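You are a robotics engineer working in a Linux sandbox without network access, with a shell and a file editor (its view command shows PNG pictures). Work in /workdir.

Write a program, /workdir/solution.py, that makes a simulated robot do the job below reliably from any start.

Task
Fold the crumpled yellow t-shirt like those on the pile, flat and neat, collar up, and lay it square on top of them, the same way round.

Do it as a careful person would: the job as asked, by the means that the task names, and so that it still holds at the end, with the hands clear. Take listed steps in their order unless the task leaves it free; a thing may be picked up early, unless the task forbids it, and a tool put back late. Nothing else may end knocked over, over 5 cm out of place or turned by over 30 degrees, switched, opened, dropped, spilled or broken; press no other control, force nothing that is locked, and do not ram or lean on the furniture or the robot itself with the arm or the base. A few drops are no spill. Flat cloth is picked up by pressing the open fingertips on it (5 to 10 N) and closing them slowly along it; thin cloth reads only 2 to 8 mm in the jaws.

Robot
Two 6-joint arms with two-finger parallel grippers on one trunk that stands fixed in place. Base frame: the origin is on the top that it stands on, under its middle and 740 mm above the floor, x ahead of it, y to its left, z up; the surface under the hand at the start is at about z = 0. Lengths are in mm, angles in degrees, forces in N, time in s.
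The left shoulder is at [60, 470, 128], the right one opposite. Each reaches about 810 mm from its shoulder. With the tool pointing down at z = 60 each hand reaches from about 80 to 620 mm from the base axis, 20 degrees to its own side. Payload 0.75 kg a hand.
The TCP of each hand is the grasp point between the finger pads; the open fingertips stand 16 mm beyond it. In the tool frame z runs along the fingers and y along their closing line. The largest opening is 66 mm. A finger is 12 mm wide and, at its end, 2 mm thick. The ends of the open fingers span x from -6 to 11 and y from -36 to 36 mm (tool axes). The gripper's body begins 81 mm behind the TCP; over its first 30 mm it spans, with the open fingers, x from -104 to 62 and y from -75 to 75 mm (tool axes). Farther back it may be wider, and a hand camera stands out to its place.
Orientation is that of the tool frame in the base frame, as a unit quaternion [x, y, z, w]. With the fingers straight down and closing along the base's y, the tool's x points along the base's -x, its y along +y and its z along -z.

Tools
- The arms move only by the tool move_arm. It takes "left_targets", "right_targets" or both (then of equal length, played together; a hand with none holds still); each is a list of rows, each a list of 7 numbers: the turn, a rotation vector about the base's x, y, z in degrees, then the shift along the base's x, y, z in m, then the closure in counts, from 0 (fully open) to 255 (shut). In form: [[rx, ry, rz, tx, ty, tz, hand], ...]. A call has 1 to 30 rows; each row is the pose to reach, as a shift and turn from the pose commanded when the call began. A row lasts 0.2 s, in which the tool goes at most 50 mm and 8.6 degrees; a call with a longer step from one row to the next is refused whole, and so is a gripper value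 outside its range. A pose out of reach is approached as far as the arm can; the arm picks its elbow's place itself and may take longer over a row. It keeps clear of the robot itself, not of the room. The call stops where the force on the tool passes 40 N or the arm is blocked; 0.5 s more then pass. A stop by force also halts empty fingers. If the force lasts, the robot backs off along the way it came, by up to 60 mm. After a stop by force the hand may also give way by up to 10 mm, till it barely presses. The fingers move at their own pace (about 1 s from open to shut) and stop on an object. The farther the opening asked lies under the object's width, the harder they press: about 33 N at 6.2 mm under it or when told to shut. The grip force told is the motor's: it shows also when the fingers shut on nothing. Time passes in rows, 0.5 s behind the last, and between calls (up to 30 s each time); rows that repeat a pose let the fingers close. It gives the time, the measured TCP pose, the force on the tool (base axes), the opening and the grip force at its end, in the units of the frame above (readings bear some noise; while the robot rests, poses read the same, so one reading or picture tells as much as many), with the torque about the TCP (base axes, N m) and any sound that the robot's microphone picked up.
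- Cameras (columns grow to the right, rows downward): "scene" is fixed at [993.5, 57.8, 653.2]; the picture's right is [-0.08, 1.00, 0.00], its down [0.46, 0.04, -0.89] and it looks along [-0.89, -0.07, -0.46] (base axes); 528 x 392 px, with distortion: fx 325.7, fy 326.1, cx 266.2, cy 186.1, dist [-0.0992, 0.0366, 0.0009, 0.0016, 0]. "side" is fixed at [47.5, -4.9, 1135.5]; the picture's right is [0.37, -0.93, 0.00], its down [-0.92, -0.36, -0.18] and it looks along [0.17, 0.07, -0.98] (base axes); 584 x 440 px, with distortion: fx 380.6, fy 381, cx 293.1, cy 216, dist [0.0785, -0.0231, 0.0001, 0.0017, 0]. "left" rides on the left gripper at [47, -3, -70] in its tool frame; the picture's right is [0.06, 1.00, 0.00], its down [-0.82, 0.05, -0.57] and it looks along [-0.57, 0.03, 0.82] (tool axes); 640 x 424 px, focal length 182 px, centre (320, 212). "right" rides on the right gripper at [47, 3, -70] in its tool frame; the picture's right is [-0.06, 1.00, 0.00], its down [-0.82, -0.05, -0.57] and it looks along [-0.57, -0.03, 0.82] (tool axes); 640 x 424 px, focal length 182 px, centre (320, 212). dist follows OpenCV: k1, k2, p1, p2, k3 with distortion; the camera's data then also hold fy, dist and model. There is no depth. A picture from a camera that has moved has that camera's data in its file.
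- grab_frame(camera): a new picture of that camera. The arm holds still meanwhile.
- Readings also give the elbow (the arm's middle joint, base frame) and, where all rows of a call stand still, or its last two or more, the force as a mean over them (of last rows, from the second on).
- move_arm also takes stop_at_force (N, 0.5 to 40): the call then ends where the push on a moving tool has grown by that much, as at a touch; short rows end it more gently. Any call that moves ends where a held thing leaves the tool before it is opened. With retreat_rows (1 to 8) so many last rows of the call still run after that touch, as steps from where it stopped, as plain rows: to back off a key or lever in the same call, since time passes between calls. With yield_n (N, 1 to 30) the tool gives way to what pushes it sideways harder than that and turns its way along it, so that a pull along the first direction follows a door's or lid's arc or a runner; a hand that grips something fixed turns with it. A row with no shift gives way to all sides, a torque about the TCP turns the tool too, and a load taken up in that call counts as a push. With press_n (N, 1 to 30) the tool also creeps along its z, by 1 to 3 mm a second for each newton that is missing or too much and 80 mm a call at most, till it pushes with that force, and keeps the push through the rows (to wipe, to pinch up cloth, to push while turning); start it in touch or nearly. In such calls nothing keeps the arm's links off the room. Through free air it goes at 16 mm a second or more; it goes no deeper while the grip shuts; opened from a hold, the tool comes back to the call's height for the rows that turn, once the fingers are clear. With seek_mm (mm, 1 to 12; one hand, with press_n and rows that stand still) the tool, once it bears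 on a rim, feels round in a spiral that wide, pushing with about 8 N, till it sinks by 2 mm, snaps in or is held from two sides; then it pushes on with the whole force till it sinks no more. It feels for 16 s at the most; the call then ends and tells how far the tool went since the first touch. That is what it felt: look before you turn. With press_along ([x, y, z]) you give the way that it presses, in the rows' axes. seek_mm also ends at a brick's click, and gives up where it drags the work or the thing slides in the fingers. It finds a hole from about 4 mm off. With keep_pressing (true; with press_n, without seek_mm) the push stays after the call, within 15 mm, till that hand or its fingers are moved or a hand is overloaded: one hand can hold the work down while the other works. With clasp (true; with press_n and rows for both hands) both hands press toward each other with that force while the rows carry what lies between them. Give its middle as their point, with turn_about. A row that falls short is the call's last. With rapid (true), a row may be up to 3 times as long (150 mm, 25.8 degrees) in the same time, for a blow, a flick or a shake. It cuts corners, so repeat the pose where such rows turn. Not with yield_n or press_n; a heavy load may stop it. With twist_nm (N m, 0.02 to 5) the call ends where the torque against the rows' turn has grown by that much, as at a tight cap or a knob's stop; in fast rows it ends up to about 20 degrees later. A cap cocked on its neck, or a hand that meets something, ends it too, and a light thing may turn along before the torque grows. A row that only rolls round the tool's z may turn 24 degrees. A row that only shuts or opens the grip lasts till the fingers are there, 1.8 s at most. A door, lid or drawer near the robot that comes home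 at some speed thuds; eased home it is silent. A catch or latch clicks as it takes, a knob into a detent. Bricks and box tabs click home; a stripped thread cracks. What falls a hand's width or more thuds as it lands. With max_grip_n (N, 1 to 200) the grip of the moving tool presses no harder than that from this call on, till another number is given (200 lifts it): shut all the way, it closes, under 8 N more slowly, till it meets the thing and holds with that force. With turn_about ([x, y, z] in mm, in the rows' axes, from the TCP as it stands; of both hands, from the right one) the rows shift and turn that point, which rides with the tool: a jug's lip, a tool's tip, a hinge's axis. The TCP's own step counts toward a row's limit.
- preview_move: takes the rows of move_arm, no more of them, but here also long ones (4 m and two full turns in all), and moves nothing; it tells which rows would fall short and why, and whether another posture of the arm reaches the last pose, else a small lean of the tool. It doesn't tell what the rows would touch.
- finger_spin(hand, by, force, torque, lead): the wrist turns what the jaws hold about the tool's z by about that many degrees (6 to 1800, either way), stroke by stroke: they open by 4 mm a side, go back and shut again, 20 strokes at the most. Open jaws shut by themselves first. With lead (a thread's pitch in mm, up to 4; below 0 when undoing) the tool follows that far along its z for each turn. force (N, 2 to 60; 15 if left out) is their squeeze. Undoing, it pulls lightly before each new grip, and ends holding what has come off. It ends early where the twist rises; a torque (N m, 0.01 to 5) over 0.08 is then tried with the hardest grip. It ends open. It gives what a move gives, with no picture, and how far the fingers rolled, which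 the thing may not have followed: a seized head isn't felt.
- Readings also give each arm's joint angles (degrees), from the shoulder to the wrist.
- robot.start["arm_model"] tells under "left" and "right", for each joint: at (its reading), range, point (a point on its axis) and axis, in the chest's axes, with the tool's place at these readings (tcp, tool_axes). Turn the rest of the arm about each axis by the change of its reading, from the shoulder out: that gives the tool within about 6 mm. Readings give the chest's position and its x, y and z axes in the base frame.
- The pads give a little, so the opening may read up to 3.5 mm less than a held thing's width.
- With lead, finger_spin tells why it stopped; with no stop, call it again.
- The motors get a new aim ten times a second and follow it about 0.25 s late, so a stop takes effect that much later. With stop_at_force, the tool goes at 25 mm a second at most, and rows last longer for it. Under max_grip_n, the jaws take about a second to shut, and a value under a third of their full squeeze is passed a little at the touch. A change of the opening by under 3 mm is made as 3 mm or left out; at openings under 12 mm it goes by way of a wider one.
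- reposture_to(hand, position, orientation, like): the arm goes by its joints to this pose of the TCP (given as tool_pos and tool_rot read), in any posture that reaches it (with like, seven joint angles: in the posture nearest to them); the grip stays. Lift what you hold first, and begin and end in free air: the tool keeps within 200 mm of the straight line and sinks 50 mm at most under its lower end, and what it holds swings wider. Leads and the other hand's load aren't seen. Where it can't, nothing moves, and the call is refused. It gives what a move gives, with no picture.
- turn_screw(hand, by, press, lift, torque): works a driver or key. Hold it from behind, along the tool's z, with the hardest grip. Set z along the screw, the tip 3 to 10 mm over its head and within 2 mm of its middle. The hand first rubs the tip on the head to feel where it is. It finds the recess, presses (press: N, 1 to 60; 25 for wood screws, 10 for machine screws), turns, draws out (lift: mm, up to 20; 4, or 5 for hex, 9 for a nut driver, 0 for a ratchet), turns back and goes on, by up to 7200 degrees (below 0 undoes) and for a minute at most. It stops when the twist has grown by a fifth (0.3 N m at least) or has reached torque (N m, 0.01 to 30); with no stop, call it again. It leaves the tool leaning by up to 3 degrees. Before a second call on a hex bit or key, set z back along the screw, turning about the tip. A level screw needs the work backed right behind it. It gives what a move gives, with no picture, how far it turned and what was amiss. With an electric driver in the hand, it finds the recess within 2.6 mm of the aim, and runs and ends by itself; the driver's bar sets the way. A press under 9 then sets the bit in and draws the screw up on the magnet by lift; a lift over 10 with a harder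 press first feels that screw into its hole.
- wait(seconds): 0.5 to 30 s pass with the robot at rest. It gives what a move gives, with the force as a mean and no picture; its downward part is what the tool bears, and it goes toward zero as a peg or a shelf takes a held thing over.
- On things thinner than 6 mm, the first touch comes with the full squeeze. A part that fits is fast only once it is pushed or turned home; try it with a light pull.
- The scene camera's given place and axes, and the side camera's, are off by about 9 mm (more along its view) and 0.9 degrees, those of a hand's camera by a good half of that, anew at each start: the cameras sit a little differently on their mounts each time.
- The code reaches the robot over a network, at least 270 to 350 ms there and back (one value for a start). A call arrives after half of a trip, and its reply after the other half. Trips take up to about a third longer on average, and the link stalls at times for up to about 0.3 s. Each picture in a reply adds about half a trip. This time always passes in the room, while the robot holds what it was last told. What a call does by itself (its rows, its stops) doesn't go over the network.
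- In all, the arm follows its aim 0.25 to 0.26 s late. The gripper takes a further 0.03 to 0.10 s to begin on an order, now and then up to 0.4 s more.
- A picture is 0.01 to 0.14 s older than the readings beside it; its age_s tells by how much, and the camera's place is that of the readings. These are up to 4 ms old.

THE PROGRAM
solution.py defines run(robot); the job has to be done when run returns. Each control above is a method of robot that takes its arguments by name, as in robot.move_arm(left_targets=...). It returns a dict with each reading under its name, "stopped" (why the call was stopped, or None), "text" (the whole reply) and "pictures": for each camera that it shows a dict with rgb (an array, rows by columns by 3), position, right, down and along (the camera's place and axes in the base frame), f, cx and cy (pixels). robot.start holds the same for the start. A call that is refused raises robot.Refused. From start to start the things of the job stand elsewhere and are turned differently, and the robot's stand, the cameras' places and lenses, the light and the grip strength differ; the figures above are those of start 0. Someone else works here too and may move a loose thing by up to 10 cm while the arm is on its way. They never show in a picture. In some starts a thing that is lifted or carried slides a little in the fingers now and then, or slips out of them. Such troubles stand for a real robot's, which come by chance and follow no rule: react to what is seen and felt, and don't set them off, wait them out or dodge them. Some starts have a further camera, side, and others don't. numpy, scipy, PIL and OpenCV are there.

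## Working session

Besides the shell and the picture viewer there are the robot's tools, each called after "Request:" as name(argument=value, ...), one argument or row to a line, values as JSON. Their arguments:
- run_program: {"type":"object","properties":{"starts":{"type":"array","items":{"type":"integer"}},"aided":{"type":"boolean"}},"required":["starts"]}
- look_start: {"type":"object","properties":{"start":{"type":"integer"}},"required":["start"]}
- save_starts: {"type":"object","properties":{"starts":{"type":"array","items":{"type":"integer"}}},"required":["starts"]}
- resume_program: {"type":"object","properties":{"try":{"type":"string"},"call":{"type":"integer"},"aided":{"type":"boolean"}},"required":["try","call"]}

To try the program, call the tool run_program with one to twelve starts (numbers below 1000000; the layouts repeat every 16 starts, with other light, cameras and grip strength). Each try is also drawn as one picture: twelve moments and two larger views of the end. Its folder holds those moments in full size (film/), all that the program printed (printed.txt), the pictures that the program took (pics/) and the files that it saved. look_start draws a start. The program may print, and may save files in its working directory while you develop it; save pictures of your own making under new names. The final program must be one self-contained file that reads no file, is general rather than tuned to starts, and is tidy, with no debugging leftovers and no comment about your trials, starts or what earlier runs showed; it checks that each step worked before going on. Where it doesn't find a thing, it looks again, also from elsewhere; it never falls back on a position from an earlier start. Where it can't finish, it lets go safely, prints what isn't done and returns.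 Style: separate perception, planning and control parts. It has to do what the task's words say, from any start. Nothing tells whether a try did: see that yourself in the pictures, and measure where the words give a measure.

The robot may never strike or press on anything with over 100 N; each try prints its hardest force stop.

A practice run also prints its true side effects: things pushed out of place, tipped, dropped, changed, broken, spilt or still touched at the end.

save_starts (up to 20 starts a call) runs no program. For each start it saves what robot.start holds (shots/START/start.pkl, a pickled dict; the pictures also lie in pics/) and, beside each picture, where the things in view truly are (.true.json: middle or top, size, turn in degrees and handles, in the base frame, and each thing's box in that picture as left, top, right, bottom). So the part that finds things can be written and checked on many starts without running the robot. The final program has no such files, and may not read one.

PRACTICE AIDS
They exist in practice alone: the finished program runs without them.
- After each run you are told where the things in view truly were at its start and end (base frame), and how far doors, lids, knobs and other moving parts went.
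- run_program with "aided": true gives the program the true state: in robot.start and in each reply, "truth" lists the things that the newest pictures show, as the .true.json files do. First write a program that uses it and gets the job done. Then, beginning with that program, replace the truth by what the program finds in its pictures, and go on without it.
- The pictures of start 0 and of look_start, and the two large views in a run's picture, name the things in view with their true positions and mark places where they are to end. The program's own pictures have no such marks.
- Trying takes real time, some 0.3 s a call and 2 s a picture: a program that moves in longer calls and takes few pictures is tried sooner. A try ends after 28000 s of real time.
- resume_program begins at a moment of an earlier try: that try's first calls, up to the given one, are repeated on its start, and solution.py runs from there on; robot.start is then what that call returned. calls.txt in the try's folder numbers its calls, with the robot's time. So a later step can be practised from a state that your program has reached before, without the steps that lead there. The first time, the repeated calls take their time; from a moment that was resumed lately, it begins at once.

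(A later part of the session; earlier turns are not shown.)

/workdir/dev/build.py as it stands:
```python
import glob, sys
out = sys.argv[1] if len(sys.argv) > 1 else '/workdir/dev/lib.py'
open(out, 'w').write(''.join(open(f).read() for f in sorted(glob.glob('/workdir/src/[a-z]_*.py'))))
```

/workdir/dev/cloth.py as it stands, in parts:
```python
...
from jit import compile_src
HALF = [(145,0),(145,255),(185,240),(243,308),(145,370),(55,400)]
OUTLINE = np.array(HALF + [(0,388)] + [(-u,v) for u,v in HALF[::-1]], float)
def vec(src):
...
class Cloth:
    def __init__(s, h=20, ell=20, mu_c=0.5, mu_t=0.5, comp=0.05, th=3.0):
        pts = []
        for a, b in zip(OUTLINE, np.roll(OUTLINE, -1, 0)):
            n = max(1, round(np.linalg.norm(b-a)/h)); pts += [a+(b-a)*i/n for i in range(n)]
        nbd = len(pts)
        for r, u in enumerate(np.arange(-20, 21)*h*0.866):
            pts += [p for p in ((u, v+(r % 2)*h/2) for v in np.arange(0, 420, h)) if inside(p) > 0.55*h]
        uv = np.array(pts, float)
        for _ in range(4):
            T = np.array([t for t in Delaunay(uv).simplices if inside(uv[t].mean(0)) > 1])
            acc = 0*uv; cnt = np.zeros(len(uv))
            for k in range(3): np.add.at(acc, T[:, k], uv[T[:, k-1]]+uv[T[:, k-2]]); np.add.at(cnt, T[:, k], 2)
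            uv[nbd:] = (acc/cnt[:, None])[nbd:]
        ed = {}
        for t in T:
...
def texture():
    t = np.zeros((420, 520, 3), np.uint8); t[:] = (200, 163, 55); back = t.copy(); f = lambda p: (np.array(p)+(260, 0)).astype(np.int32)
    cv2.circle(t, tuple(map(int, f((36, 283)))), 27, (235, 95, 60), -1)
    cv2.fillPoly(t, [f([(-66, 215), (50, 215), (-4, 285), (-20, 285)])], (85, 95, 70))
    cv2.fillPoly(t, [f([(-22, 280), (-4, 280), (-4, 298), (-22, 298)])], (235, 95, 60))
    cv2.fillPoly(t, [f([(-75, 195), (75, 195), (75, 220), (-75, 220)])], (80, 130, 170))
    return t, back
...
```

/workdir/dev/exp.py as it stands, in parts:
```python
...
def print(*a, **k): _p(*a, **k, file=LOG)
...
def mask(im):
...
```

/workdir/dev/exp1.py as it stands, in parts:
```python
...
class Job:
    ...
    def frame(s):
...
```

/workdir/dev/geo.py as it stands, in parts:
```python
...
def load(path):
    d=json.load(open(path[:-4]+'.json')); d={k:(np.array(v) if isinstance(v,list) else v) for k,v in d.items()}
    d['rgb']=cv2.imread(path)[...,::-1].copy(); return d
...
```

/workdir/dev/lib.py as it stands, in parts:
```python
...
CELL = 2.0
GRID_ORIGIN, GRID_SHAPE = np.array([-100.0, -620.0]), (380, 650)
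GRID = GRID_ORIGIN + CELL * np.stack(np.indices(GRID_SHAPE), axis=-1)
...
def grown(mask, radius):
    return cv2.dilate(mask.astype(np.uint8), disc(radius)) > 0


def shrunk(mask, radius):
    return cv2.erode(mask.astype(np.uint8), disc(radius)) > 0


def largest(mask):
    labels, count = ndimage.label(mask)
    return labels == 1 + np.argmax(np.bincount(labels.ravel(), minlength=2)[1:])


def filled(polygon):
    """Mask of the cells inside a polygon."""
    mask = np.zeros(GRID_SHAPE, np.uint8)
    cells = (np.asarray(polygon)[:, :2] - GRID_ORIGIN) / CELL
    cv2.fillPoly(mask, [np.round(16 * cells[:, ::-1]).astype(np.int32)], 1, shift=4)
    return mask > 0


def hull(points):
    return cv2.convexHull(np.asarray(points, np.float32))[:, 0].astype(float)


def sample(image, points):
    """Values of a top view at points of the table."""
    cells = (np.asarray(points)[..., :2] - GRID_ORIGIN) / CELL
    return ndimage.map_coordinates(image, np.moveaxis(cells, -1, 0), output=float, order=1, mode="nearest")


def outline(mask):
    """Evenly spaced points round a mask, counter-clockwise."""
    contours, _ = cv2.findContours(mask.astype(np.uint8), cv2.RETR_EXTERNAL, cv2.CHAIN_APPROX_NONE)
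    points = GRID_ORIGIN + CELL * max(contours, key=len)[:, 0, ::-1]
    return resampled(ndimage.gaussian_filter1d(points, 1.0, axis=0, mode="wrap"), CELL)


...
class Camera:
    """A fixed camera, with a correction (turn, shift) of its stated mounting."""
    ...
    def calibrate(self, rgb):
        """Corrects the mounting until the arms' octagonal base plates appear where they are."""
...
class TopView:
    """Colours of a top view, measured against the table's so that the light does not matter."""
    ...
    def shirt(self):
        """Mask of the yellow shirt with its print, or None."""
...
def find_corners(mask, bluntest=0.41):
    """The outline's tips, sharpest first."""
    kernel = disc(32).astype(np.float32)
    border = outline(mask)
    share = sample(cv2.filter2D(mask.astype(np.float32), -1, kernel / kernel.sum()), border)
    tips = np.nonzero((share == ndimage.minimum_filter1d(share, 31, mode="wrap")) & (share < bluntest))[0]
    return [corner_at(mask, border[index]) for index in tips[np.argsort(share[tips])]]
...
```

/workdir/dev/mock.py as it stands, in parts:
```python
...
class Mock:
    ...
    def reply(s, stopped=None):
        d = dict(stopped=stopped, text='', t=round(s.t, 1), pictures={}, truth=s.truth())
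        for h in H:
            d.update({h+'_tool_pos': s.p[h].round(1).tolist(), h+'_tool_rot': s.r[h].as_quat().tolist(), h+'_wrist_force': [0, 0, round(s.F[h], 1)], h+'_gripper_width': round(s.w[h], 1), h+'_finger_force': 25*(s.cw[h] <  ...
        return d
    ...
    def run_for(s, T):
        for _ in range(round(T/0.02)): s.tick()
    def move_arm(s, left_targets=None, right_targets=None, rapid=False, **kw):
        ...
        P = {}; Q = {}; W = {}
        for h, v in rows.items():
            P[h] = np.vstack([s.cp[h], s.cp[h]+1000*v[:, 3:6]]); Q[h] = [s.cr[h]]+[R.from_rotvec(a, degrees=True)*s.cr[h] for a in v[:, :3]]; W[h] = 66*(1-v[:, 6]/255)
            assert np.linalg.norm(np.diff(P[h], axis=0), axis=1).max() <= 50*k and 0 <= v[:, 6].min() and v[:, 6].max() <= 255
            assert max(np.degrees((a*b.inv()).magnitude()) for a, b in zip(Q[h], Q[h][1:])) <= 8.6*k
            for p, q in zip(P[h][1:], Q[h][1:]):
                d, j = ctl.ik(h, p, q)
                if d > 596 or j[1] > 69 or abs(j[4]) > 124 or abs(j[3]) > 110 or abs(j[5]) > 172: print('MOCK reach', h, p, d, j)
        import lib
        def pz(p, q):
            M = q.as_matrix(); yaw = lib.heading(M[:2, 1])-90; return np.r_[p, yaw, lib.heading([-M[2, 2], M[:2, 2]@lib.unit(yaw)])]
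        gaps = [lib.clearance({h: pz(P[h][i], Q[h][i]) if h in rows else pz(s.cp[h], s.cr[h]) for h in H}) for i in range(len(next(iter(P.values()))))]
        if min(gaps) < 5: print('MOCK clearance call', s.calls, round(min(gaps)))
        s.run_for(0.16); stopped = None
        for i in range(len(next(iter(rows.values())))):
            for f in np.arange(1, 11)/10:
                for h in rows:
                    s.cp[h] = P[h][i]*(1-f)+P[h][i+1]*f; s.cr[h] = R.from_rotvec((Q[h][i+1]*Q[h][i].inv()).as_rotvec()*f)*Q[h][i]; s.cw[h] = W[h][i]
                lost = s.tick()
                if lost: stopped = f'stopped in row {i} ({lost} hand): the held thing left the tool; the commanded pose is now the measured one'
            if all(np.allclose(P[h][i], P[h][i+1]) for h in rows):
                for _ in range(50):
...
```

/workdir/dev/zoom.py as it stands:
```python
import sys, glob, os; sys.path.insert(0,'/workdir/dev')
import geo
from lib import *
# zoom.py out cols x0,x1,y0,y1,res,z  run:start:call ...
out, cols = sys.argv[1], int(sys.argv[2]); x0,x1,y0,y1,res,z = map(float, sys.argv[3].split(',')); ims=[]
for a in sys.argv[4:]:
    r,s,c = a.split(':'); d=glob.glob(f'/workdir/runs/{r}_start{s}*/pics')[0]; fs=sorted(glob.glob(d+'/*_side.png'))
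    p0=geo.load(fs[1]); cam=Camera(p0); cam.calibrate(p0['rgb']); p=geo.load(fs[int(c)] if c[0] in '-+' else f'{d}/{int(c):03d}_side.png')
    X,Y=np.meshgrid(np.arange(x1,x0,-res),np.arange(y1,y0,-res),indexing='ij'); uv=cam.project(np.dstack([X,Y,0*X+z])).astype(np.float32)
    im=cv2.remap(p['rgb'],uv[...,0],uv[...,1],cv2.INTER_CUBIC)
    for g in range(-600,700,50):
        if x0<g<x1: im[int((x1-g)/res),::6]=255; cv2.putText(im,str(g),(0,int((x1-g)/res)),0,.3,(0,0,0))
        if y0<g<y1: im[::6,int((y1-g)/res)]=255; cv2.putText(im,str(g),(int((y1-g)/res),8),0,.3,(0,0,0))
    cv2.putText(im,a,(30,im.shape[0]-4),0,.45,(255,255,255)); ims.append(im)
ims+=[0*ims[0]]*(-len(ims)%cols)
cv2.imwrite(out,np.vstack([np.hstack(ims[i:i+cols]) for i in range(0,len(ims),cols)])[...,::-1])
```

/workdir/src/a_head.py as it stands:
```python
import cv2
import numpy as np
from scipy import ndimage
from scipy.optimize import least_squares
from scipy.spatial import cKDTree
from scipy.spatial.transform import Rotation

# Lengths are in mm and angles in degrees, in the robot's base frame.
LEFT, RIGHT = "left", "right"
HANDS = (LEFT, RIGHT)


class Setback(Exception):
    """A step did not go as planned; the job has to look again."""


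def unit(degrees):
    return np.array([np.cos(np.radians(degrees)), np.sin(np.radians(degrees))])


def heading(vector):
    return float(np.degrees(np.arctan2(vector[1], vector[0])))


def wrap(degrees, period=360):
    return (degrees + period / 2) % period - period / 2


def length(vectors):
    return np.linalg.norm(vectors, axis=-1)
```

View /workdir/view/a.png

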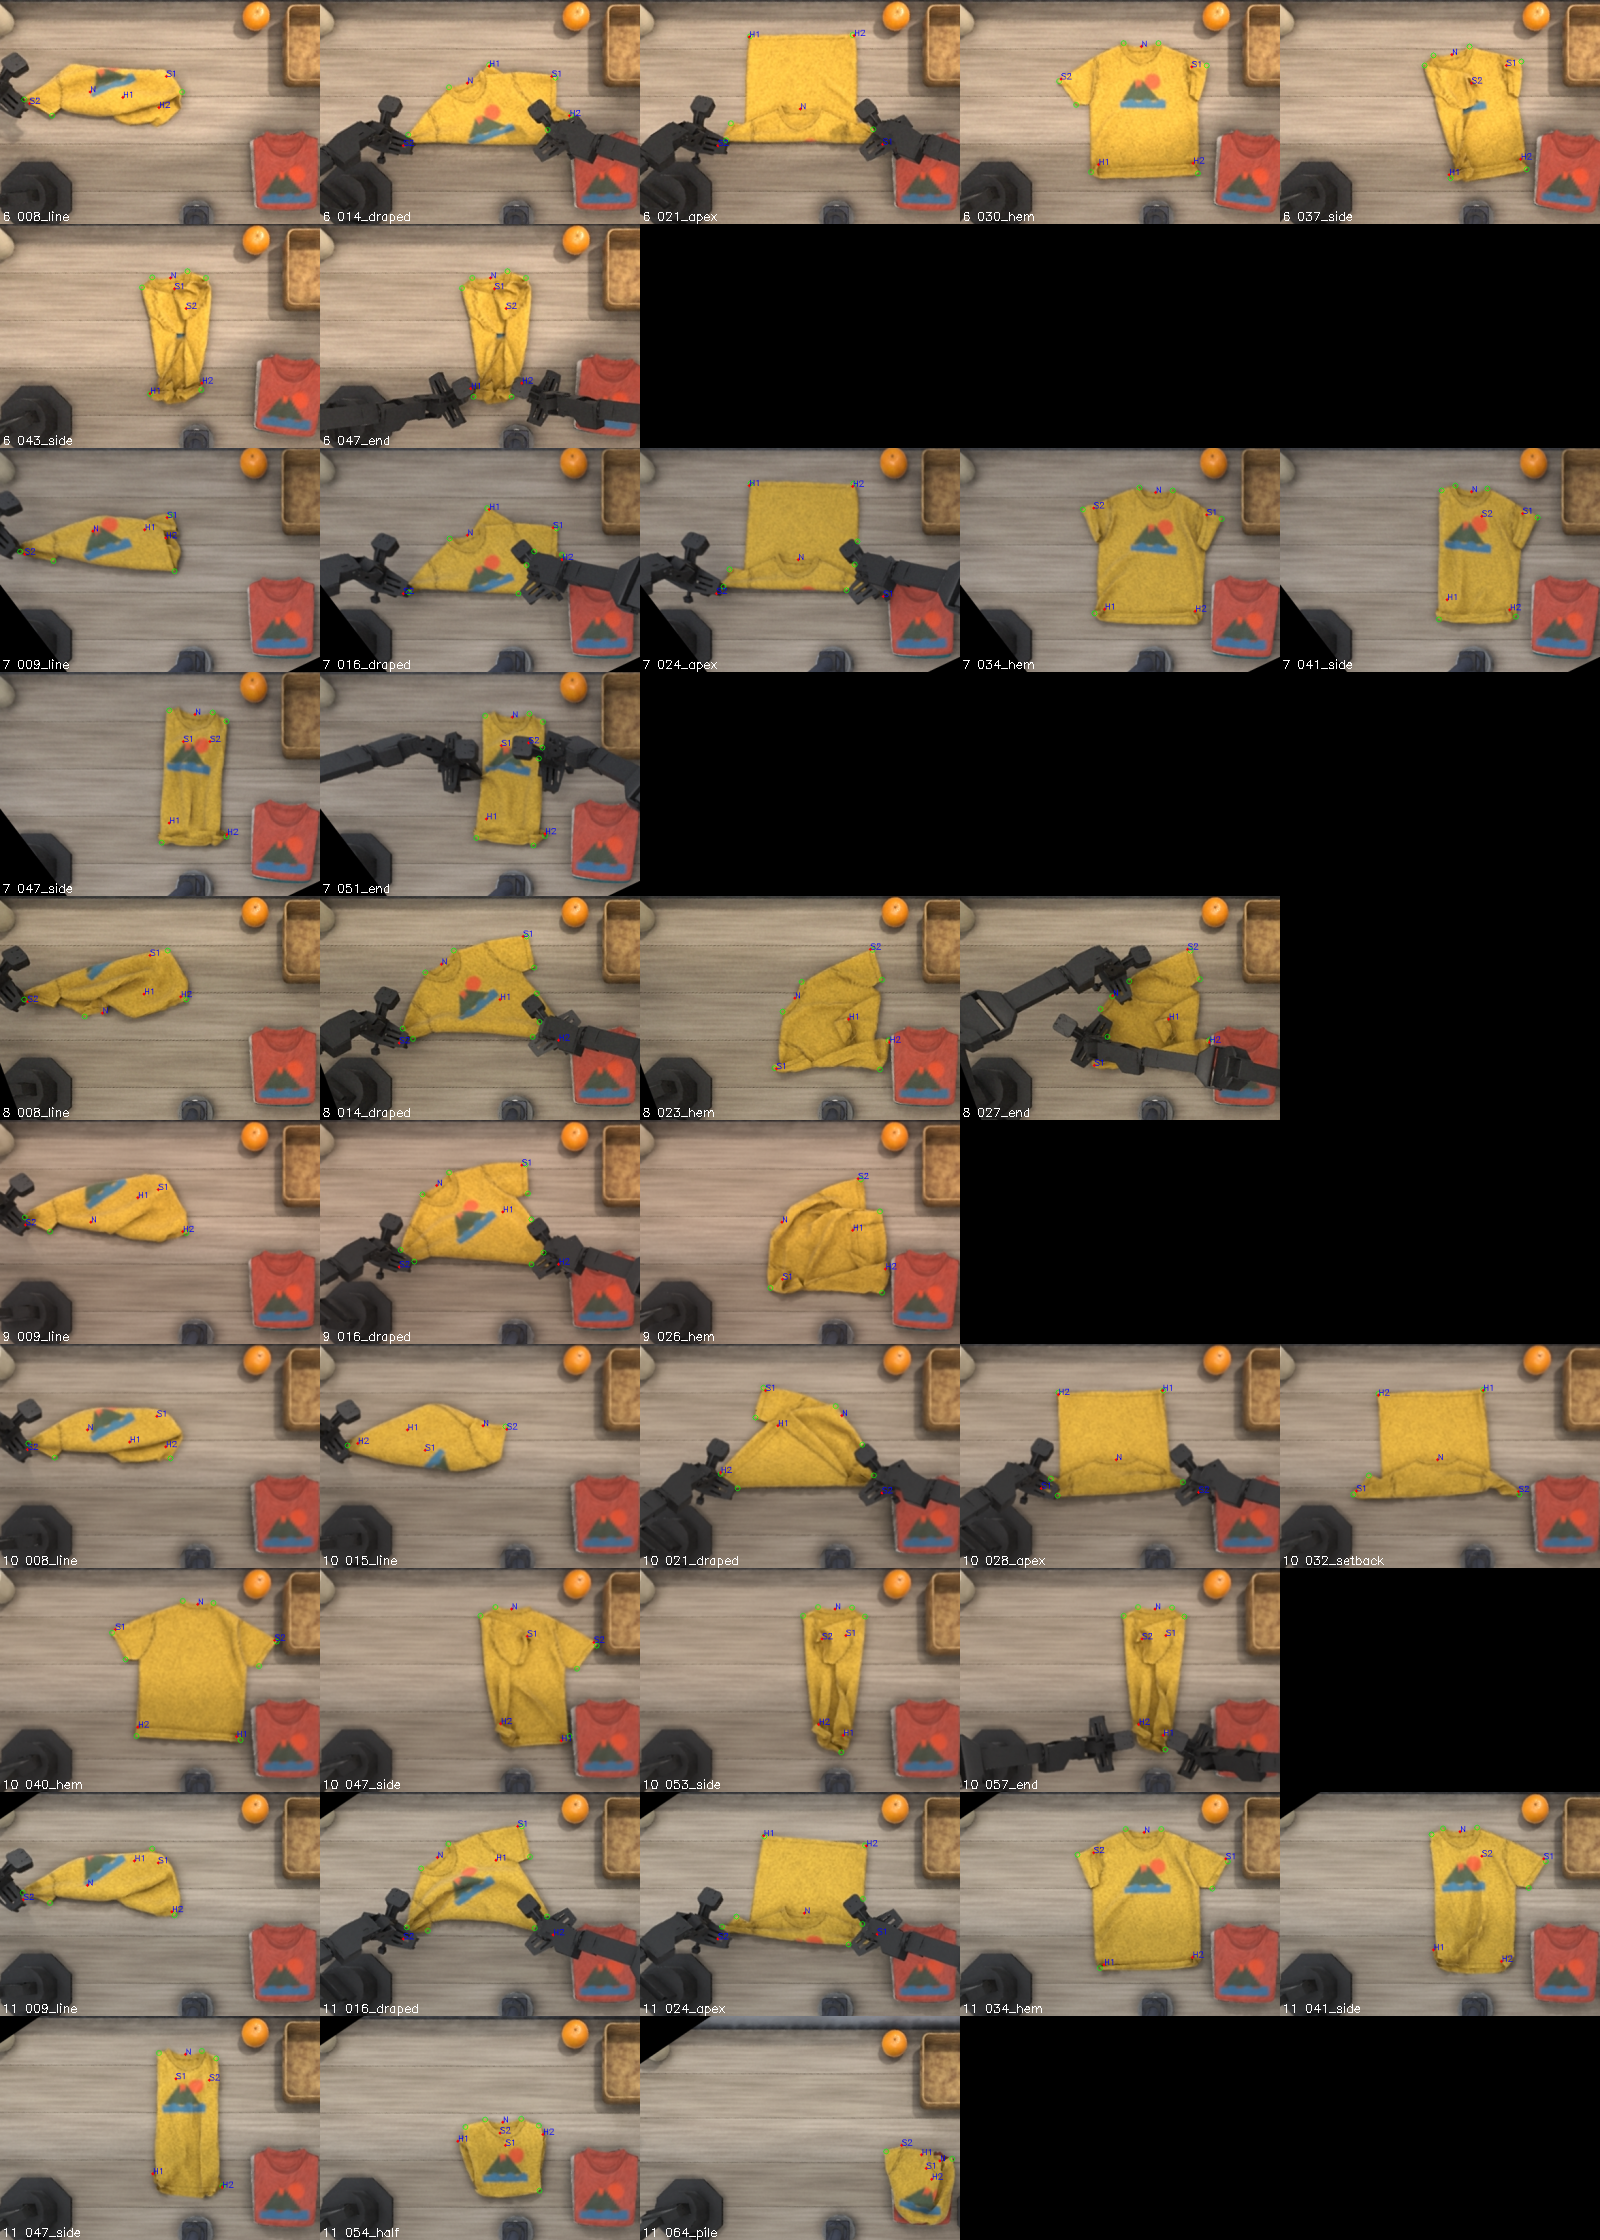

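```bash
cd /workdir; mkdir -p dev/old; cp src/c_arm.py src/e_ctl.py dev/old/; 
cat > src/c_arm.py <<'EOF'
# ======================================================================================
# Planning: how the arms can stand
# ======================================================================================
# A hand's state is (x, y, z, yaw, lean x, lean y, opening): the place of its fingertips, the
# heading across which they close, and how far and which way they are swung out of the vertical.

PLACE, YAW, LEAN, OPENING = slice(0, 3), 3, slice(4, 6), 6
SHOULDER = {LEFT: np.array([60.0, 470, 128]), RIGHT: np.array([60.0, -470, 128])}
UPPER_ARM, FOREARM, WRIST_TO_TCP, WRIST_REACH = 306.0, 300.0, 200.0, 586.0
TIP, OPEN, POST_RADIUS = 16.0, 66.0, 18.0
# Balls (x, y, z, radius) that cover a gripper, in its tool frame.
HAND_BALLS = np.array([[0, 0, -12, 22], [0, 0, -55, 36], [0, 42, -100, 38], [0, -42, -100, 38],
                       [-68, 0, -95, 40], [30, 0, -95, 36], [0, 0, -150, 42], [0, 0, -200, 45.0]])
BALL_RADII = np.r_[HAND_BALLS[:, 3], [38.0] * 6]
MARGIN = 20.0
LEAN_CHANGES = np.array([(x, y) for x in range(-90, 91, 5) for y in range(-90, 91, 5) if np.hypot(x, y) <= 90])


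def bearing(hand, point):
    """Heading from a hand's shoulder to a point."""
    return heading(np.asarray(point)[:2] - SHOULDER[hand][:2])


def tip_offset(axes, opening):
    """From the TCP to the middle of the fingertips, at the height of their lowest edge."""
    offset = TIP * axes[..., 2] + 2.5 * axes[..., 0]
    offset[..., 2] -= 8.5 * np.abs(axes[..., 2, 0]) + opening / 2 * np.abs(axes[..., 2, 1])
    return offset


class Stances:
    """Poses of one arm for a number of hand states."""

    def __init__(self, hand, states):
        self.states = states = np.atleast_2d(states)
        swing = Rotation.from_rotvec(np.c_[states[:, 5], -states[:, 4], np.zeros(len(states))], degrees=True)
        self.rotation = swing * Rotation.from_euler("ZY", np.c_[states[:, YAW], [180] * len(states)], degrees=True)
        axes = self.rotation.as_matrix()
        fingers = axes[..., 2]
        self.tcp = states[:, PLACE] - tip_offset(axes, states[:, OPENING])
        wrist = self.tcp - WRIST_TO_TCP * fingers - SHOULDER[hand]
        span, out = length(wrist), length(wrist[:, :2])
        stoop = np.arctan2(out, wrist[:, 2]) - np.arccos(
            np.clip((UPPER_ARM ** 2 + span ** 2 - FOREARM ** 2) / (2 * UPPER_ARM * span), -1, 1))
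        ahead = wrist[:, :2] / out[:, None]
        elbow = UPPER_ARM * np.c_[ahead * np.sin(stoop)[:, None], np.cos(stoop)]
        forearm = (wrist - elbow) / FOREARM
        under = np.c_[ahead * forearm[:, 2:], -(ahead * forearm[:, :2]).sum(1)]
        self.reachable = ((span <= WRIST_REACH) & (out > 90) & (stoop < np.radians(78))
                          & ((fingers * forearm).sum(1) > np.cos(np.radians(118))) & ((fingers * under).sum(1) > 0.08))
        gripper = self.tcp[:, None] + np.einsum("nij,bj->nbi", axes, HAND_BALLS[:, :3])
        self.balls = np.concatenate([gripper, SHOULDER[hand] + np.linspace(elbow, wrist, 6, False, axis=1)], axis=1)

    def clear(self):
        """Which of them keep off the table and the camera post."""
        return (((length(self.balls[..., :2]) - BALL_RADII).min(1) > POST_RADIUS + MARGIN)
                & ((self.balls[:, 1:, 2] - BALL_RADII[1:]).min(1) > 6))


def gaps(first, second):
    """Least gap between two arms, for each pairing of their sets of balls."""
    distances = cdist(first.reshape(-1, 3), second.reshape(-1, 3)).reshape(*first.shape[:2], *second.shape[:2])
    return (distances - BALL_RADII[:, None, None] - BALL_RADII).min(axis=(1, 3))


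def cheapest(offers, resting):
    """Of the offered {hand: (states, costs)}, the cheapest that the arms can take together."""
    balls = {hand: Stances(hand, state).balls for hand, state in resting.items()}
    costs, states = {hand: np.zeros(1) for hand in resting}, {}
    for hand, (offered, cost) in offers.items():
        stances = Stances(hand, offered)
        good = np.nonzero(stances.reachable & stances.clear())[0]
        if not len(good):
            raise Setback(f"the {hand} hand cannot reach {np.round(offered[0, PLACE])}")
        good = good[np.argsort(cost[good])]
        balls[hand], costs[hand], states[hand] = stances.balls[good], cost[good], offered[good]
    for count in (1, 40, 200):
        total = costs[LEFT][:count, None] + costs[RIGHT][:count]
        total[gaps(balls[LEFT][:count], balls[RIGHT][:count]) < MARGIN] = np.inf
        if np.isfinite(total.min()):
            best = dict(zip(HANDS, np.unravel_index(np.argmin(total), total.shape)))
            return {hand: states[hand][best[hand]] for hand in offers}
    raise Setback("the hands would get in each other's way")


def leaning(wanted, before, resting):
    """The wanted states, leaned as far as reach and clearance demand."""
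    offers = {}
    for hand, state in wanted.items():
        states = np.tile(state, (len(LEAN_CHANGES), 1))
        states[:, LEAN] += LEAN_CHANGES
        offers[hand] = states, length(LEAN_CHANGES) ** 2 + 3 * length(states[:, LEAN] - before[hand][LEAN])
    return cheapest(offers, resting)


def pinch_offers(hand, point, closing, opening, strictness=1.0):
    """States in which both fingertips touch down at a point, closing near a heading, with their costs."""
    yaws, tilts = np.meshgrid(bearing(hand, point) + np.arange(-120, 121, 6), np.arange(-28, 45, 4))
    yaws, tilts = yaws.ravel(), tilts.ravel()
    states = np.c_[np.tile(point, (len(yaws), 1)), yaws, tilts[:, None] * unit(yaws).T, [opening] * len(yaws)]
    return states, (strictness * wrap(yaws + 90 - closing, 180) ** 2 + tilts ** 2
                    + 0.12 * (yaws - bearing(hand, point)) ** 2)


EOF
cat > src/e_ctl.py <<'EOF'
# ======================================================================================
# Control
# ======================================================================================

ROW_SHIFT, ROW_TURN, MAX_ROWS = 49.0, 8.4, 30
PARK = {LEFT: (300, 540, 220), RIGHT: (300, -540, 220)}


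class Goal:
    """A waypoint of one hand's fingertips; what is left out stays as it is."""

    def __init__(self, place=(None,) * 3, yaw=None, lean=(None,) * 2, opening=None, rows=1):
        self.values = [*place, yaw, *lean, opening]
        self.rows = rows

    def after(self, state):
        return np.array([old if new is None else new for old, new in zip(state, self.values)], float)


class Hands:
    """Moves the two hands along fingertip paths and keeps track of what they were told."""

    def __init__(self, robot):
        self.robot = robot
        self.reply = robot.start
        self.wanted, self.state = {}, {}
        for hand in HANDS:
            shut = self.reply[f"{hand}_finger_force"] > 5
            self.adopt_reading(hand, 0.0 if shut else min(OPEN, self.width(hand)))

    def width(self, hand):
        return self.reply[f"{hand}_gripper_width"]

    def holds(self, hand):
        return self.state[hand][OPENING] == 0 and self.width(hand) > 0.7

    def place(self, hand):
        """Where the fingertips were told to be."""
        return self.state[hand][PLACE].copy()

    def lag(self, hand):
        """How far the hand stands off its command."""
        return np.array(self.reply[f"{hand}_tool_pos"]) - Stances(hand, self.state[hand]).tcp[0]

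    def adopt_reading(self, hand, opening):
        position, rotation = np.array(self.reply[f"{hand}_tool_pos"]), Rotation.from_quat(self.reply[f"{hand}_tool_rot"])
        axes = rotation.as_matrix()
        lean = heading([-axes[2, 2], length(axes[:2, 2])]) * unit(heading(axes[:, 2]))
        closing = Rotation.from_rotvec([-lean[1], lean[0], 0], degrees=True).apply(axes[:, 1])
        ahead = bearing(hand, position)
        yaw = ahead + wrap(heading(closing) - 90 - ahead)
        self.wanted[hand] = self.state[hand] = np.r_[position + tip_offset(axes, opening), yaw, lean, opening]

    def move(self, paths, pace=1.0):
        """Plays {hand: [Goal, ...]} together; raises Setback if a hand is stopped or falls short."""
        rows, wanted = self.plan(paths, pace)
        for first in range(0, len(rows), MAX_ROWS):
            self.play(rows[first:first + MAX_ROWS], rapid=pace > 1)
        self.wanted.update(wanted)

    def plan(self, paths, pace):
        """Rows of {hand: state}, and the states wanted at the end."""
        resting = {hand: self.state[hand] for hand in HANDS if hand not in paths}
        wanted, now = ({hand: states[hand] for hand in paths} for states in (self.wanted, self.state))
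        rows = []
        for goals in zip_longest(*paths.values(), fillvalue=Goal()):
            ends = {hand: goal.after(wanted[hand]) for hand, goal in zip(paths, goals)}
            parts = 1 + int(max(length(ends[hand][PLACE] - wanted[hand][PLACE]) for hand in paths) / 60)
            route = [now]
            for share in np.arange(1, parts + 1) / parts:
                between = {hand: wanted[hand] + share * (ends[hand] - wanted[hand]) for hand in paths}
                route.append(leaning(between, route[-1], resting))
            rows += rows_along(route, pace, max(goal.rows for goal in goals))
            wanted, now = ends, route[-1]
        return rows, wanted

    def play(self, rows, rapid):
        arguments = {"rapid": True} if rapid else {}
        for hand in rows[0]:
            start, stances = Stances(hand, self.state[hand]), Stances(hand, [row[hand] for row in rows])
            arguments[f"{hand}_targets"] = np.c_[
                (stances.rotation * start.rotation[0].inv()).as_rotvec(degrees=True), (stances.tcp - start.tcp) / 1000,
                np.clip(255 * (1 - stances.states[:, OPENING] / OPEN), 0, 255)].tolist()
        try:
            self.reply = self.robot.move_arm(**arguments)
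        except self.robot.Refused as refusal:
            raise Setback(f"a move was refused: {refusal}")
        self.state.update(rows[-1])
        self.wanted.update(rows[-1])
        astray = [hand for hand in rows[0] if length(self.lag(hand)) > 45]
        if self.reply["stopped"] or astray:
            for hand in rows[0]:
                self.adopt_reading(hand, self.state[hand][OPENING])
            raise Setback(self.reply["stopped"] or f"the {astray[0]} hand fell short")

    def park(self, hands=HANDS):
        """Raises the hands, opens them and takes them out of the cameras' way."""
        paths = {}
        for hand in hands:
            place = self.place(hand)
            place[:2] += 0.15 * (PARK[hand][:2] - place[:2])
            paths[hand] = [Goal((*place[:2], max(place[2], 150))), Goal(PARK[hand], 0, (0, 0), OPEN)]
        self.move(paths, pace=1.8)


def rows_along(route, pace, least):
    """Evenly timed rows along a route of {hand: state}, none longer than the pace allows."""
    states = {hand: np.array([stop[hand] for stop in route]) for hand in route[0]}
    effort = np.zeros(len(route) - 1)
    for hand in states:
        stances = Stances(hand, states[hand])
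        turns = np.degrees((stances.rotation[1:] * stances.rotation[:-1].inv()).magnitude())
        effort = np.max([effort, length(np.diff(stances.tcp, axis=0)) / ROW_SHIFT, turns / ROW_TURN], axis=0)
    effort = np.r_[0, np.cumsum(effort / pace + 1e-6)]
    count = max(least, int(np.ceil(1.02 * effort[-1])))
    return [{hand: np.array([np.interp(done, effort, column) for column in states[hand].T]) for hand in states}
            for done in np.linspace(0, effort[-1], count + 1)[1:]]


EOF
python3 - <<'EOF'
s=open('/workdir/src/a_head.py').read()
s=s.replace("import cv2\n","from itertools import permutations, zip_longest\n\nimport cv2\n").replace("from scipy.spatial import cKDTree\n","from scipy.spatial.distance import cdist\n")
open('/workdir/src/a_head.py','w').write(s)
s=open('/workdir/dev/cloth.py').read()
s=s.replace("HALF = [(145,0),(145,255),(185,240),(243,308),(145,370),(55,400)]","HALF = [(156,0),(157,243),(195,244),(242,318),(160,368),(50,424)]").replace("[(0,388)]","[(0,415)]").replace("np.arange(0, 420, h)","np.arange(0, 440, h)").replace("np.zeros((420, 520, 3)","np.zeros((440, 520, 3)")
s=s.replace("(36, 283)","(36, 318)").replace("[(-66, 215), (50, 215), (-4, 285), (-20, 285)]","[(-60, 255), (50, 255), (-4, 320), (-20, 320)]").replace("[(-22, 280), (-4, 280), (-4, 298), (-22, 298)]","[(-22, 315), (-4, 315), (-4, 330), (-22, 330)]").replace("[(-75, 195), (75, 195), (75, 220), (-75, 220)]","[(-65, 234), (65, 234), (65, 259), (-65, 259)]")
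open('/workdir/dev/cloth.py','w').write(s)
s=open('/workdir/dev/mock.py').read()
a=s.index("        import lib\n"); b=s.index("        s.run_for(0.16)")
s=s[:a]+s[b:]
open('/workdir/dev/mock.py','w').write(s)
EOF
python3 dev/build.py; cat dev/ctl.py | head -40; cat shots/0/pics/000_side.true.json | head -c 1500
```

```text
import time, numpy as np
from scipy.spatial.transform import Rotation as R, Slerp
np.set_printoptions(precision=1, suppress=True, linewidth=200)
DOWN = R.from_quat([0, 1, 0, 0])
SH = {'left': np.array([60., 470, 128]), 'right': np.array([60., -470, 128])}
def rot(yaw, tilt=0):
    return R.from_euler('z', yaw, degrees=True) * R.from_euler('y', -tilt, degrees=True) * DOWN
def ik(h, p, r):
    m = r.as_matrix(); w = np.asarray(p, float) - 200 * m[:, 2] - SH[h]
    base = np.arctan2(w[1], w[0]); rad = np.hypot(w[0], w[1]); d = np.linalg.norm(w)
    if d > 604: return d, None
    up = np.arctan2(rad, w[2]) - np.arccos((305.9**2 + d*d - 300**2) / (2*305.9*d))
    fore = np.arctan2(rad - 305.9*np.sin(up), w[2] - 305.9*np.cos(up))
    loc = (R.from_euler('z', base) * R.from_euler('y', fore)).inv() * r * R.from_euler('z', 0)
    a, b, c = loc.as_euler('ZYZ', degrees=True)
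    return d, np.array([np.degrees(base), np.degrees(up) - 11.3, np.degrees(fore - up) + 11.3, a, b, c])
def counts(w): return float(np.clip(255 * (1 - w / 66), 0, 255))
class Rig:
    def __init__(s, robot):
        s.robot = robot; s.last = robot.start
        s.p = {h: np.array(s.last[h+'_tool_pos'], float) for h in SH}
        s.r = {h: R.from_quat(s.last[h+'_tool_rot']) for h in SH}
        s.w = {h: (66. if s.last[h+'_gripper_width'] > 60 else 0. if s.last[h+'_finger_force'] > 5 else s.last[h+'_gripper_width']) for h in SH}
        s.n = 0
    def go(s, speed=45, turn=8, tag='', **kw):
        """left=/right= lists of (pos, rot, width[, rows]); None keeps."""
        paths = {h: kw.pop(h) for h in SH if h in kw}
        rows = {h: [] for h in paths}
        cur = {h: (s.p[h], s.r[h], s.w[h]) for h in paths}
        for k in range(max(len(v) for v in paths.values())):
            nxt = {}; n = 1
            for h, v in paths.items():
                wp = v[k] if k < len(v) else (None, None, None)
                nxt[h] = tuple(c if x is None else x for c, x in zip(cur[h], wp[:3]))
                nxt[h] = (np.asarray(nxt[h][0], float),) + nxt[h][1:]
                n = max(n, np.linalg.norm(nxt[h][0]-cur[h][0])/speed, np.degrees((nxt[h][1]*cur[h][1].inv()).magnitude())/turn, wp[3] if len(wp) > 3 else 0)
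            n = int(np.ceil(n - 1e-6))
            for h in paths:
                rv = (nxt[h][1]*cur[h][1].inv()).as_rotvec()
                for i in range(1, n+1):
{"time_s": 0.0, "things": [{"name": "yellow t-shirt", "centre": [162.0, 74.0, 22.0], "corners": [[272.0, 89.0, 11.0], [124.0, 197.0, 5.0], [50.0, 72.0, 15.0], [152.0, -21.0, 17.0]], "top_z": 65.0, "own_corners": [[109.0, 58.0, 3.0], [167.0, 79.0, 2.0], [186.0, 8.0, 1.0], [135.0, 194.0, 2.0]], "lies_open": 0.22, "neck": [213.0, 102.0, 2.0], "box": [244, 202, 316, 273]}, {"name": "flat washing basket", "centre": [485.0, -390.0, 38.0], "size": [210.0, 280.0, 75.0], "yaw": 0.0, "tilt": 0, "foot_top_z": [0.0, 75.0], "box": [414, 141, 539, 243]}, {"name": "folded red t-shirt", "centre": [135.0, -251.0, 52.0], "size": [189.0, 229.0, 21.0], "yaw": -90.0, "tilt": 0, "foot_top_z": [42.0, 62.0], "box": [349, 244, 431, 336]}, {"name": "mug", "centre": [565.0, 590.0, 48.0], "size": [116.0, 78.0, 95.0], "yaw": 110.0, "tilt": 0, "foot_top_z": [0.0, 95.0], "handles": [[547.0, 640.0, 56.0]], "box": [162, 36, 202, 76]}, {"name": "folded white t-shirt", "centre": [143.0, -245.0, 31.0], "size": [189.0, 229.0, 21.0], "yaw": -89.0, "tilt": 0, "foot_top_z": [18.0, 43.0], "box": [347, 244, 414, 318]}, {"name": "orange", "centre": [575.0, -170.0, 35.0], "size": [76.0, 76.0, 70.0], "yaw": -90.0, "tilt": 1, "foot_top_z": [0.0, 70.0], "box": [397, 128, 424, 153]}, {"name": "folded teal t-shirt", "centre": [135.0, -253.0, 10.0], "size": [189.0, 229.0, 21.0], "yaw": -91.0, "tilt": 0, "foot_top_z": [-2.0, 22.0], "box": [346, 303, 400, 336]}]}
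```

```bash
cd /workdir; wc -l src/*.py dev/lib.py; python3 -c "
import sys; sys.path.insert(0,'dev'); import lib; print('ok')"; python3 dev/zoom.py view/a.png 3 -20,300,-400,-100,0.6,62 007:0:+1 007:7:+1 007:11:+1; cat dev/geo.py
```

```text
   34 src/a_head.py
  171 src/b_see.py
  104 src/c_arm.py
  119 src/e_ctl.py
  428 dev/lib.py
  856 total
ok
import numpy as np, cv2, pickle, json
def load(path):
    d=json.load(open(path[:-4]+'.json')); d={k:(np.array(v) if isinstance(v,list) else v) for k,v in d.items()}
    d['rgb']=cv2.imread(path)[...,::-1].copy(); return d
def project(c,P):
    d=np.asarray(P,float)-c['position']
    z=d@c['along']; x=d@c['right']/z; y=d@c['down']/z
    if 'dist' in c:
        k1,k2,p1,p2,k3=c['dist']; r=x*x+y*y; g=1+k1*r+k2*r*r+k3*r**3
        x,y=x*g+2*p1*x*y+p2*(r+2*x*x), y*g+p1*(r+2*y*y)+2*p2*x*y
    return np.stack([c['f']*x+c['cx'],c.get('fy',c['f'])*y+c['cy']],-1)
def top(c,z=0,x0=-150,x1=750,y0=-700,y1=700,res=2):
    X,Y=np.meshgrid(np.arange(x1,x0,-res),np.arange(y1,y0,-res),indexing='ij')
    uv=project(c,np.stack([X,Y,0*X+z],-1)).astype(np.float32)
    return cv2.remap(c['rgb'],uv[...,0],uv[...,1],cv2.INTER_CUBIC)
def grid(im,x1=750,y1=700,res=2,step=100):
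    im=im.copy()
    for x in range(-1000,1001,step):
        r=int((x1-x)/res)
        if 0<=r<im.shape[0]: im[r,::3]=(255,255,255); cv2.putText(im,str(x),(0,r),0,0.4,(255,0,255),1)
        c=int((y1-x)/res)
        if 0<=c<im.shape[1]: im[::3,c]=(255,255,255); cv2.putText(im,str(x),(c,10),0,0.4,(255,0,255),1)
    return im
```

View /workdir/view/a.png

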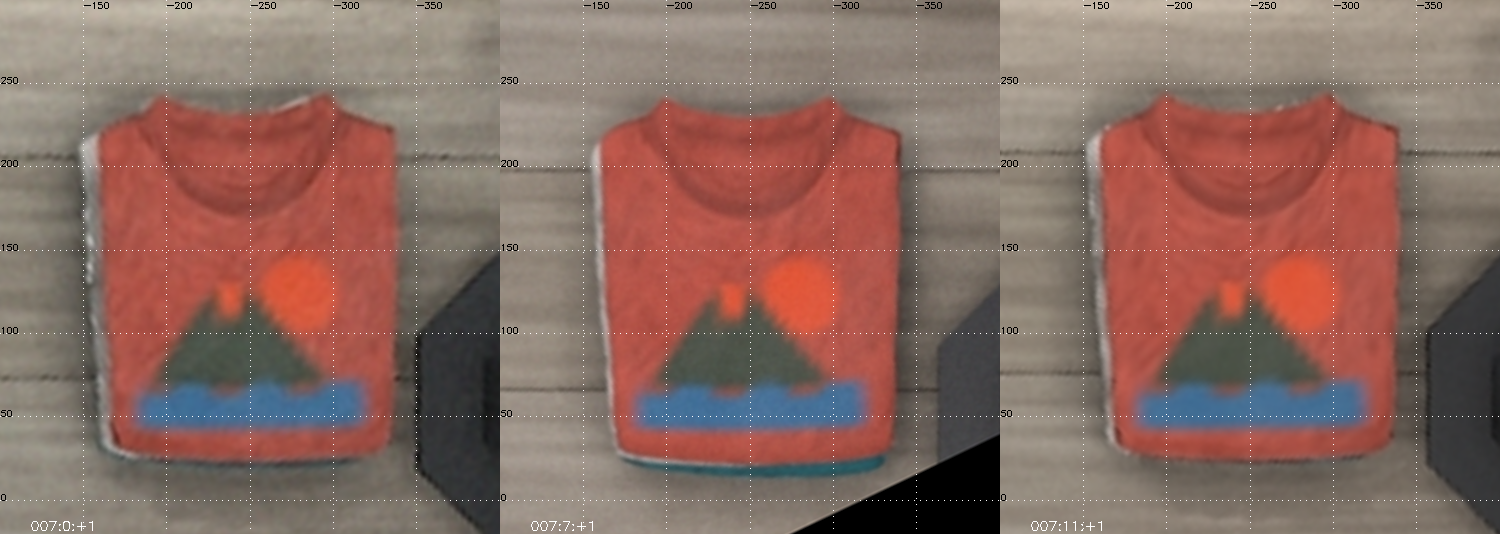

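```bash
cd /workdir; cat > src/b_shape.py <<'EOF'


# ======================================================================================
# Perception: shirts
# ======================================================================================

# The shirt's pattern as (u, v): u across from its middle line, v along from its hem.
HALF_WIDTH, SHIRT_LENGTH = 156.0, 424.0
SLEEVE_TIP = np.array([242.0, 318])
BODY = np.array([(156, 0), (157, 243), (160, 368), (50, 424), (0, 414)], float)
SLEEVE = np.array([(157, 243), (195, 244), (242, 318), (160, 368)], float)


class Frame:
    """A shirt's place on the table: v runs along the heading axis, u to the left of it."""

    def __init__(self, origin, axis):
        self.origin, self.axis = np.asarray(origin, float), axis
        self.basis = np.array([unit(axis + 90), unit(axis)])

    def at(self, u, v):
        return self.origin + np.stack(np.broadcast_arrays(u, v), axis=-1) @ self.basis

    def local(self, points):
        return (points - self.origin) @ self.basis.T

    def side(self, hand):
        """Sign of u on a hand's side."""
        return np.sign(self.basis[0, 1]) * (1 if hand == LEFT else -1)


def extent(local, axis, where, band=4.0):
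    """Least and greatest coordinate along an axis, of the points near a place on the other axis."""
    cut = local[np.abs(local[:, 1 - axis] - where) <= band, axis]
    if len(cut) < 6:
        raise Setback("the shirt is not where it was laid")
    return np.percentile(cut, [0.5, 99.5]) + (-1, 1)


def find_hem(mask):
    """The two corners at the end of a clean, hem-wide rectangle of cloth, left one first; or None."""
    cloth, best, hem = mask.astype(np.float32), 0.93, None
    across, along = np.linspace(-1, 1, 15), np.linspace(25, 190, 9)
    for first, second in permutations(find_corners(mask), 2):
        half = length(first.place - second.place) / 2
        if not 0.87 < half / HALF_WIDTH < 1.08:
            continue
        for shear in (-0.1, 0, 0.1):
            frame = Frame((first.place + second.place) / 2, heading(first.place - second.place) - 90)
            inside = frame.at(across[:, None] * (half - 14) + shear * along, along)
            beside = frame.at(np.array([[-1], [1]]) * (half + 22) + shear * along, along)
            score = (sample(cloth, inside).mean() - sample(cloth, beside).mean()
                     - sample(cloth, frame.at(across * half, -24)).mean())
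            if score > best:
                best, hem = score, sorted((first, second), key=lambda corner: -corner.place[1])
    return hem


def squared(frame, mask, stretch):
    """The frame set along the middle of the cloth's sides over a stretch of v, and on its near end."""
    for _ in range(2):
        local = frame.local(GRID[mask])
        places = np.linspace(*stretch, 12)
        slope, offset = np.polyfit(places, [extent(local, 0, v).mean() for v in places], 1)
        frame = Frame(frame.at(offset, 0), frame.axis + np.degrees(np.arctan(slope)))
    local = frame.local(GRID[mask])
    return Frame(frame.at(0, np.median([extent(local, 1, u)[0] for u in range(-60, 61, 15)])), frame.axis)


class Rectangle:
    """The box round a folded shirt, set along the heading nearest to a given one."""

    def __init__(self, mask, axis):
        points = GRID[mask]
        turns = axis + np.arange(-30, 30.1, 0.5)
        border = outline(mask)
        boxes = [np.percentile(Frame((0, 0), turn).local(border), [12, 88], axis=0) for turn in turns]
        self.axis = turns[np.argmin([np.prod(high - low) for low, high in boxes])]
        low, high = np.percentile(Frame((0, 0), self.axis).local(points), [0.3, 99.7], axis=0)
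        self.size = high - low + CELL
        self.frame = Frame(Frame((0, 0), self.axis).at(*(low + high) / 2), self.axis)
        self.fill = len(points) * CELL ** 2 / np.prod(self.size)


def collar_heading(view, mask):
    """Heading from the print's blue band toward the collar, or None if the band does not show."""
    band = largest(shrunk(view.blue & mask, 2))
    if band.sum() * CELL ** 2 < 600:
        return None
    points = GRID[band]
    across = np.linalg.eigh(np.cov(points.T))[1][:, 0]
    mountain = view.green & mask & grown(band, 40)
    return heading(across * np.sign(across @ (GRID[mountain if mountain.any() else mask].mean(0) - points.mean(0))))


def find_pile(view):
    """The box round the pile's top shirt, its axis pointing to the collar; or None."""
    red = largest(shrunk(view.red, 4))
    if red.sum() * CELL ** 2 < 15000:
        return None
    top = grown(ndimage.binary_fill_holes(red | filled(hull(GRID[red]))), 4)
    axis = collar_heading(view, top)
    return None if axis is None else Rectangle(top, axis)


EOF
python3 dev/build.py; cat > dev/tshape.py <<'EOF'
import sys, glob, json, pickle; sys.path.insert(0,'/workdir/dev')
import geo
from lib import *
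np.set_printoptions(precision=0, suppress=True, linewidth=200)
for s in list(range(0,36,2))+[777,888,999]:
    st=pickle.load(open(f'shots/{s}/start.pkl','rb')); p=st['pictures']['side']; cam=Camera(p); cam.calibrate(p['rgb'])
    T={t['name']:t for t in json.load(open(f'shots/{s}/pics/000_side.true.json'))['things']}
    v=TopView(cam,p['rgb'],60.); r=find_pile(v)
    v=TopView(cam,p['rgb'],4.); m=v.shirt(); cs=find_corners(m); c=min(cs,key=lambda c:length(c.place-SHOULDER[LEFT][:2])); c2=max(cs,key=lambda c:c.place[1])
    S2=np.array(T['yellow t-shirt']['own_corners'][3][:2])
    print(s, r and (r.frame.origin, r.size, round(r.axis,1), round(r.fill,2)), 'S2', S2, c.place-S2, c2.place-S2, round(c.share,2))
for d in sorted(glob.glob('runs/007_start*')):
    fs=sorted(glob.glob(d+'/pics/*_side.png')); p=geo.load(fs[1]); cam=Camera(p); cam.calibrate(p['rgb']); names=[f.split('_')[-1][:-4] for f in sorted(glob.glob(d+'/v*.png'))]
    out=[]
    for f,n in zip(fs[1:],names):
        v=TopView(cam,geo.load(f)['rgb'],4.); m=v.shirt(); h=find_hem(m); out.append(n+('*%d'%length(h[0].place-h[1].place) if h else ''))
    print(d[5:],' '.join(out))
EOF
python3 dev/tshape.py
```

```text
0 (array([ 133., -249.]), array([183., 220.]), np.float64(-2.4), np.float64(0.93)) S2 [135. 194.] [-8.  2.] [-8.  2.] 0.34
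2 (array([ 132., -251.]), array([180., 218.]), np.float64(-0.8), np.float64(0.95)) S2 [162. 200.] [-10.   6.] [-10.   6.] 0.32
4 (array([ 133., -249.]), array([179., 218.]), np.float64(-1.0), np.float64(0.95)) S2 [224. 198.] [-9.  6.] [-9.  6.] 0.33
6 (array([ 133., -251.]), array([180., 220.]), np.float64(-0.1), np.float64(0.95)) S2 [174. 205.] [-9.  6.] [-9.  6.] 0.33
8 (array([ 134., -250.]), array([181., 217.]), np.float64(-1.6), np.float64(0.95)) S2 [ 95. 175.] [47. 17.] [47. 17.] 0.41
10 (array([ 133., -251.]), array([180., 220.]), np.float64(0.2), np.float64(0.95)) S2 [169. 220.] [-8.  4.] [-8.  4.] 0.34
12 (array([ 132., -252.]), array([180., 219.]), np.float64(3.1), np.float64(0.95)) S2 [ 76. 259.] [-8.  1.] [-8.  1.] 0.33
14 (array([ 133., -249.]), array([183., 220.]), np.float64(-2.5), np.float64(0.93)) S2 [ 79. 270.] [-6.  4.] [-6.  4.] 0.32
16 (array([ 132., -251.]), array([183., 222.]), np.float64(5.6), np.float64(0.92)) S2 [135. 194.] [-7.  3.] [-7.  3.] 0.33
18 (array([ 133., -251.]), array([179., 220.]), np.float64(3.3), np.float64(0.95)) S2 [162. 200.] [-8.  5.] [-8.  5.] 0.33
20 (array([ 132., -250.]), array([181., 218.]), np.float64(-2.1), np.float64(0.94)) S2 [224. 198.] [-7.  6.] [-7.  6.] 0.33
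22 (array([ 133., -249.]), array([182., 219.]), np.float64(-2.2), np.float64(0.94)) S2 [174. 205.] [-9.  5.] [-9.  5.] 0.33
24 (array([ 134., -252.]), array([184., 223.]), np.float64(6.3), np.float64(0.91)) S2 [ 95. 175.] [49. 15.] [49. 15.] 0.39
26 (array([ 132., -250.]), array([178., 218.]), np.float64(0.0), np.float64(0.96)) S2 [169. 220.] [-10.   4.] [-10.   4.] 0.34
28 (array([ 133., -251.]), array([180., 220.]), np.float64(-0.2), np.float64(0.95)) S2 [ 76. 259.] [-7.  1.] [-7.  1.] 0.33
30 (array([ 134., -253.]), array([184., 221.]), np.float64(5.5), np.float64(0.92)) S2 [ 79. 270.] [-9.  2.] [-9.  2.] 0.33
32 (array([ 133., -249.]), array([180., 219.]), np.float64(-1.1), np.float64(0.95)) S2 [135. 194.] [-10.   2.] [-10.   2.] 0.34
34 (array([ 132., -254.]), array([180., 219.]), np.float64(3.5), np.float64(0.95)) S2 [162. 200.] [-9.  6.] [-9.  6.] 0.33
777 (array([ 132., -249.]), array([182., 218.]), np.float64(-2.3), np.float64(0.94)) S2 [130. 270.] [-8.  2.] [-8.  2.] 0.34
888 (array([ 134., -250.]), array([181., 221.]), np.float64(-2.0), np.float64(0.94)) S2 [ 95. 175.] [45. 13.] [45. 13.] 0.41
999 (array([ 126., -252.]), array([179., 216.]), np.float64(2.1), np.float64(0.88)) S2 [ 92. 271.] [-12.   5.] [-12.   5.] 0.33
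007_start0 heap line line draped apex setback line setback
007_start1 heap line draped apex apex line
007_start10 heap line line draped apex*304 setback*307 hem*307 side side end
007_start11 heap line draped apex*298 hem side side half pile
007_start2 heap line line draped apex apex line
007_start3 heap line line draped apex apex
007_start4 heap line line draped apex setback*275 setback*273 setback*275 setback*273 setback*276
007_start5 heap line draped apex apex line
007_start6 heap line draped apex*302 hem*313 side side end
007_start7 heap line draped apex*302 hem side side end
007_start8 heap line draped hem*310 end
007_start9 heap line draped hem*328
```

```bash
cd /workdir; cat > /tmp/t.py <<'EOF'
import sys, glob, json, pickle; sys.path.insert(0,'/workdir/dev')
import geo
from lib import *
ims=[]
def show(v,m,cs,txt):
    im=np.ascontiguousarray(v.rgb.astype(np.uint8)); 
    o=((outline(m)-GRID_ORIGIN)/CELL)[:,::-1].round().astype(np.int32); cv2.polylines(im,[o],True,(255,0,255),1)
    for c in cs: cv2.circle(im,tuple(map(int,((c.place-GRID_ORIGIN)/CELL)[::-1])),4,(0,255,0),1)
    im=np.ascontiguousarray(im[::-1,::-1][20:380,50:520]); cv2.putText(im,txt,(3,14),0,.5,(255,255,255)); ims.append(im)
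for s in (8,24,999):
    st=pickle.load(open(f'shots/{s}/start.pkl','rb')); p=st['pictures']['side']; cam=Camera(p); cam.calibrate(p['rgb'])
    v=TopView(cam,p['rgb'],4.); m=v.shirt(); show(v,m,find_corners(m),str(s))
for s,k in ((4,5),(8,3),(9,3)):
    fs=sorted(glob.glob(f'runs/007_start{s}/pics/*_side.png')); p=geo.load(fs[1]); cam=Camera(p); cam.calibrate(p['rgb'])
    v=TopView(cam,geo.load(fs[1+k])['rgb'],4.); m=v.shirt(); show(v,m,find_hem(m),f'{s} area {m.sum()*4}')
cv2.imwrite('view/a.png',np.vstack([np.hstack(ims[:3]),np.hstack(ims[3:])])[...,::-1])
EOF
python3 /tmp/t.py
```

```text
(no output)
```

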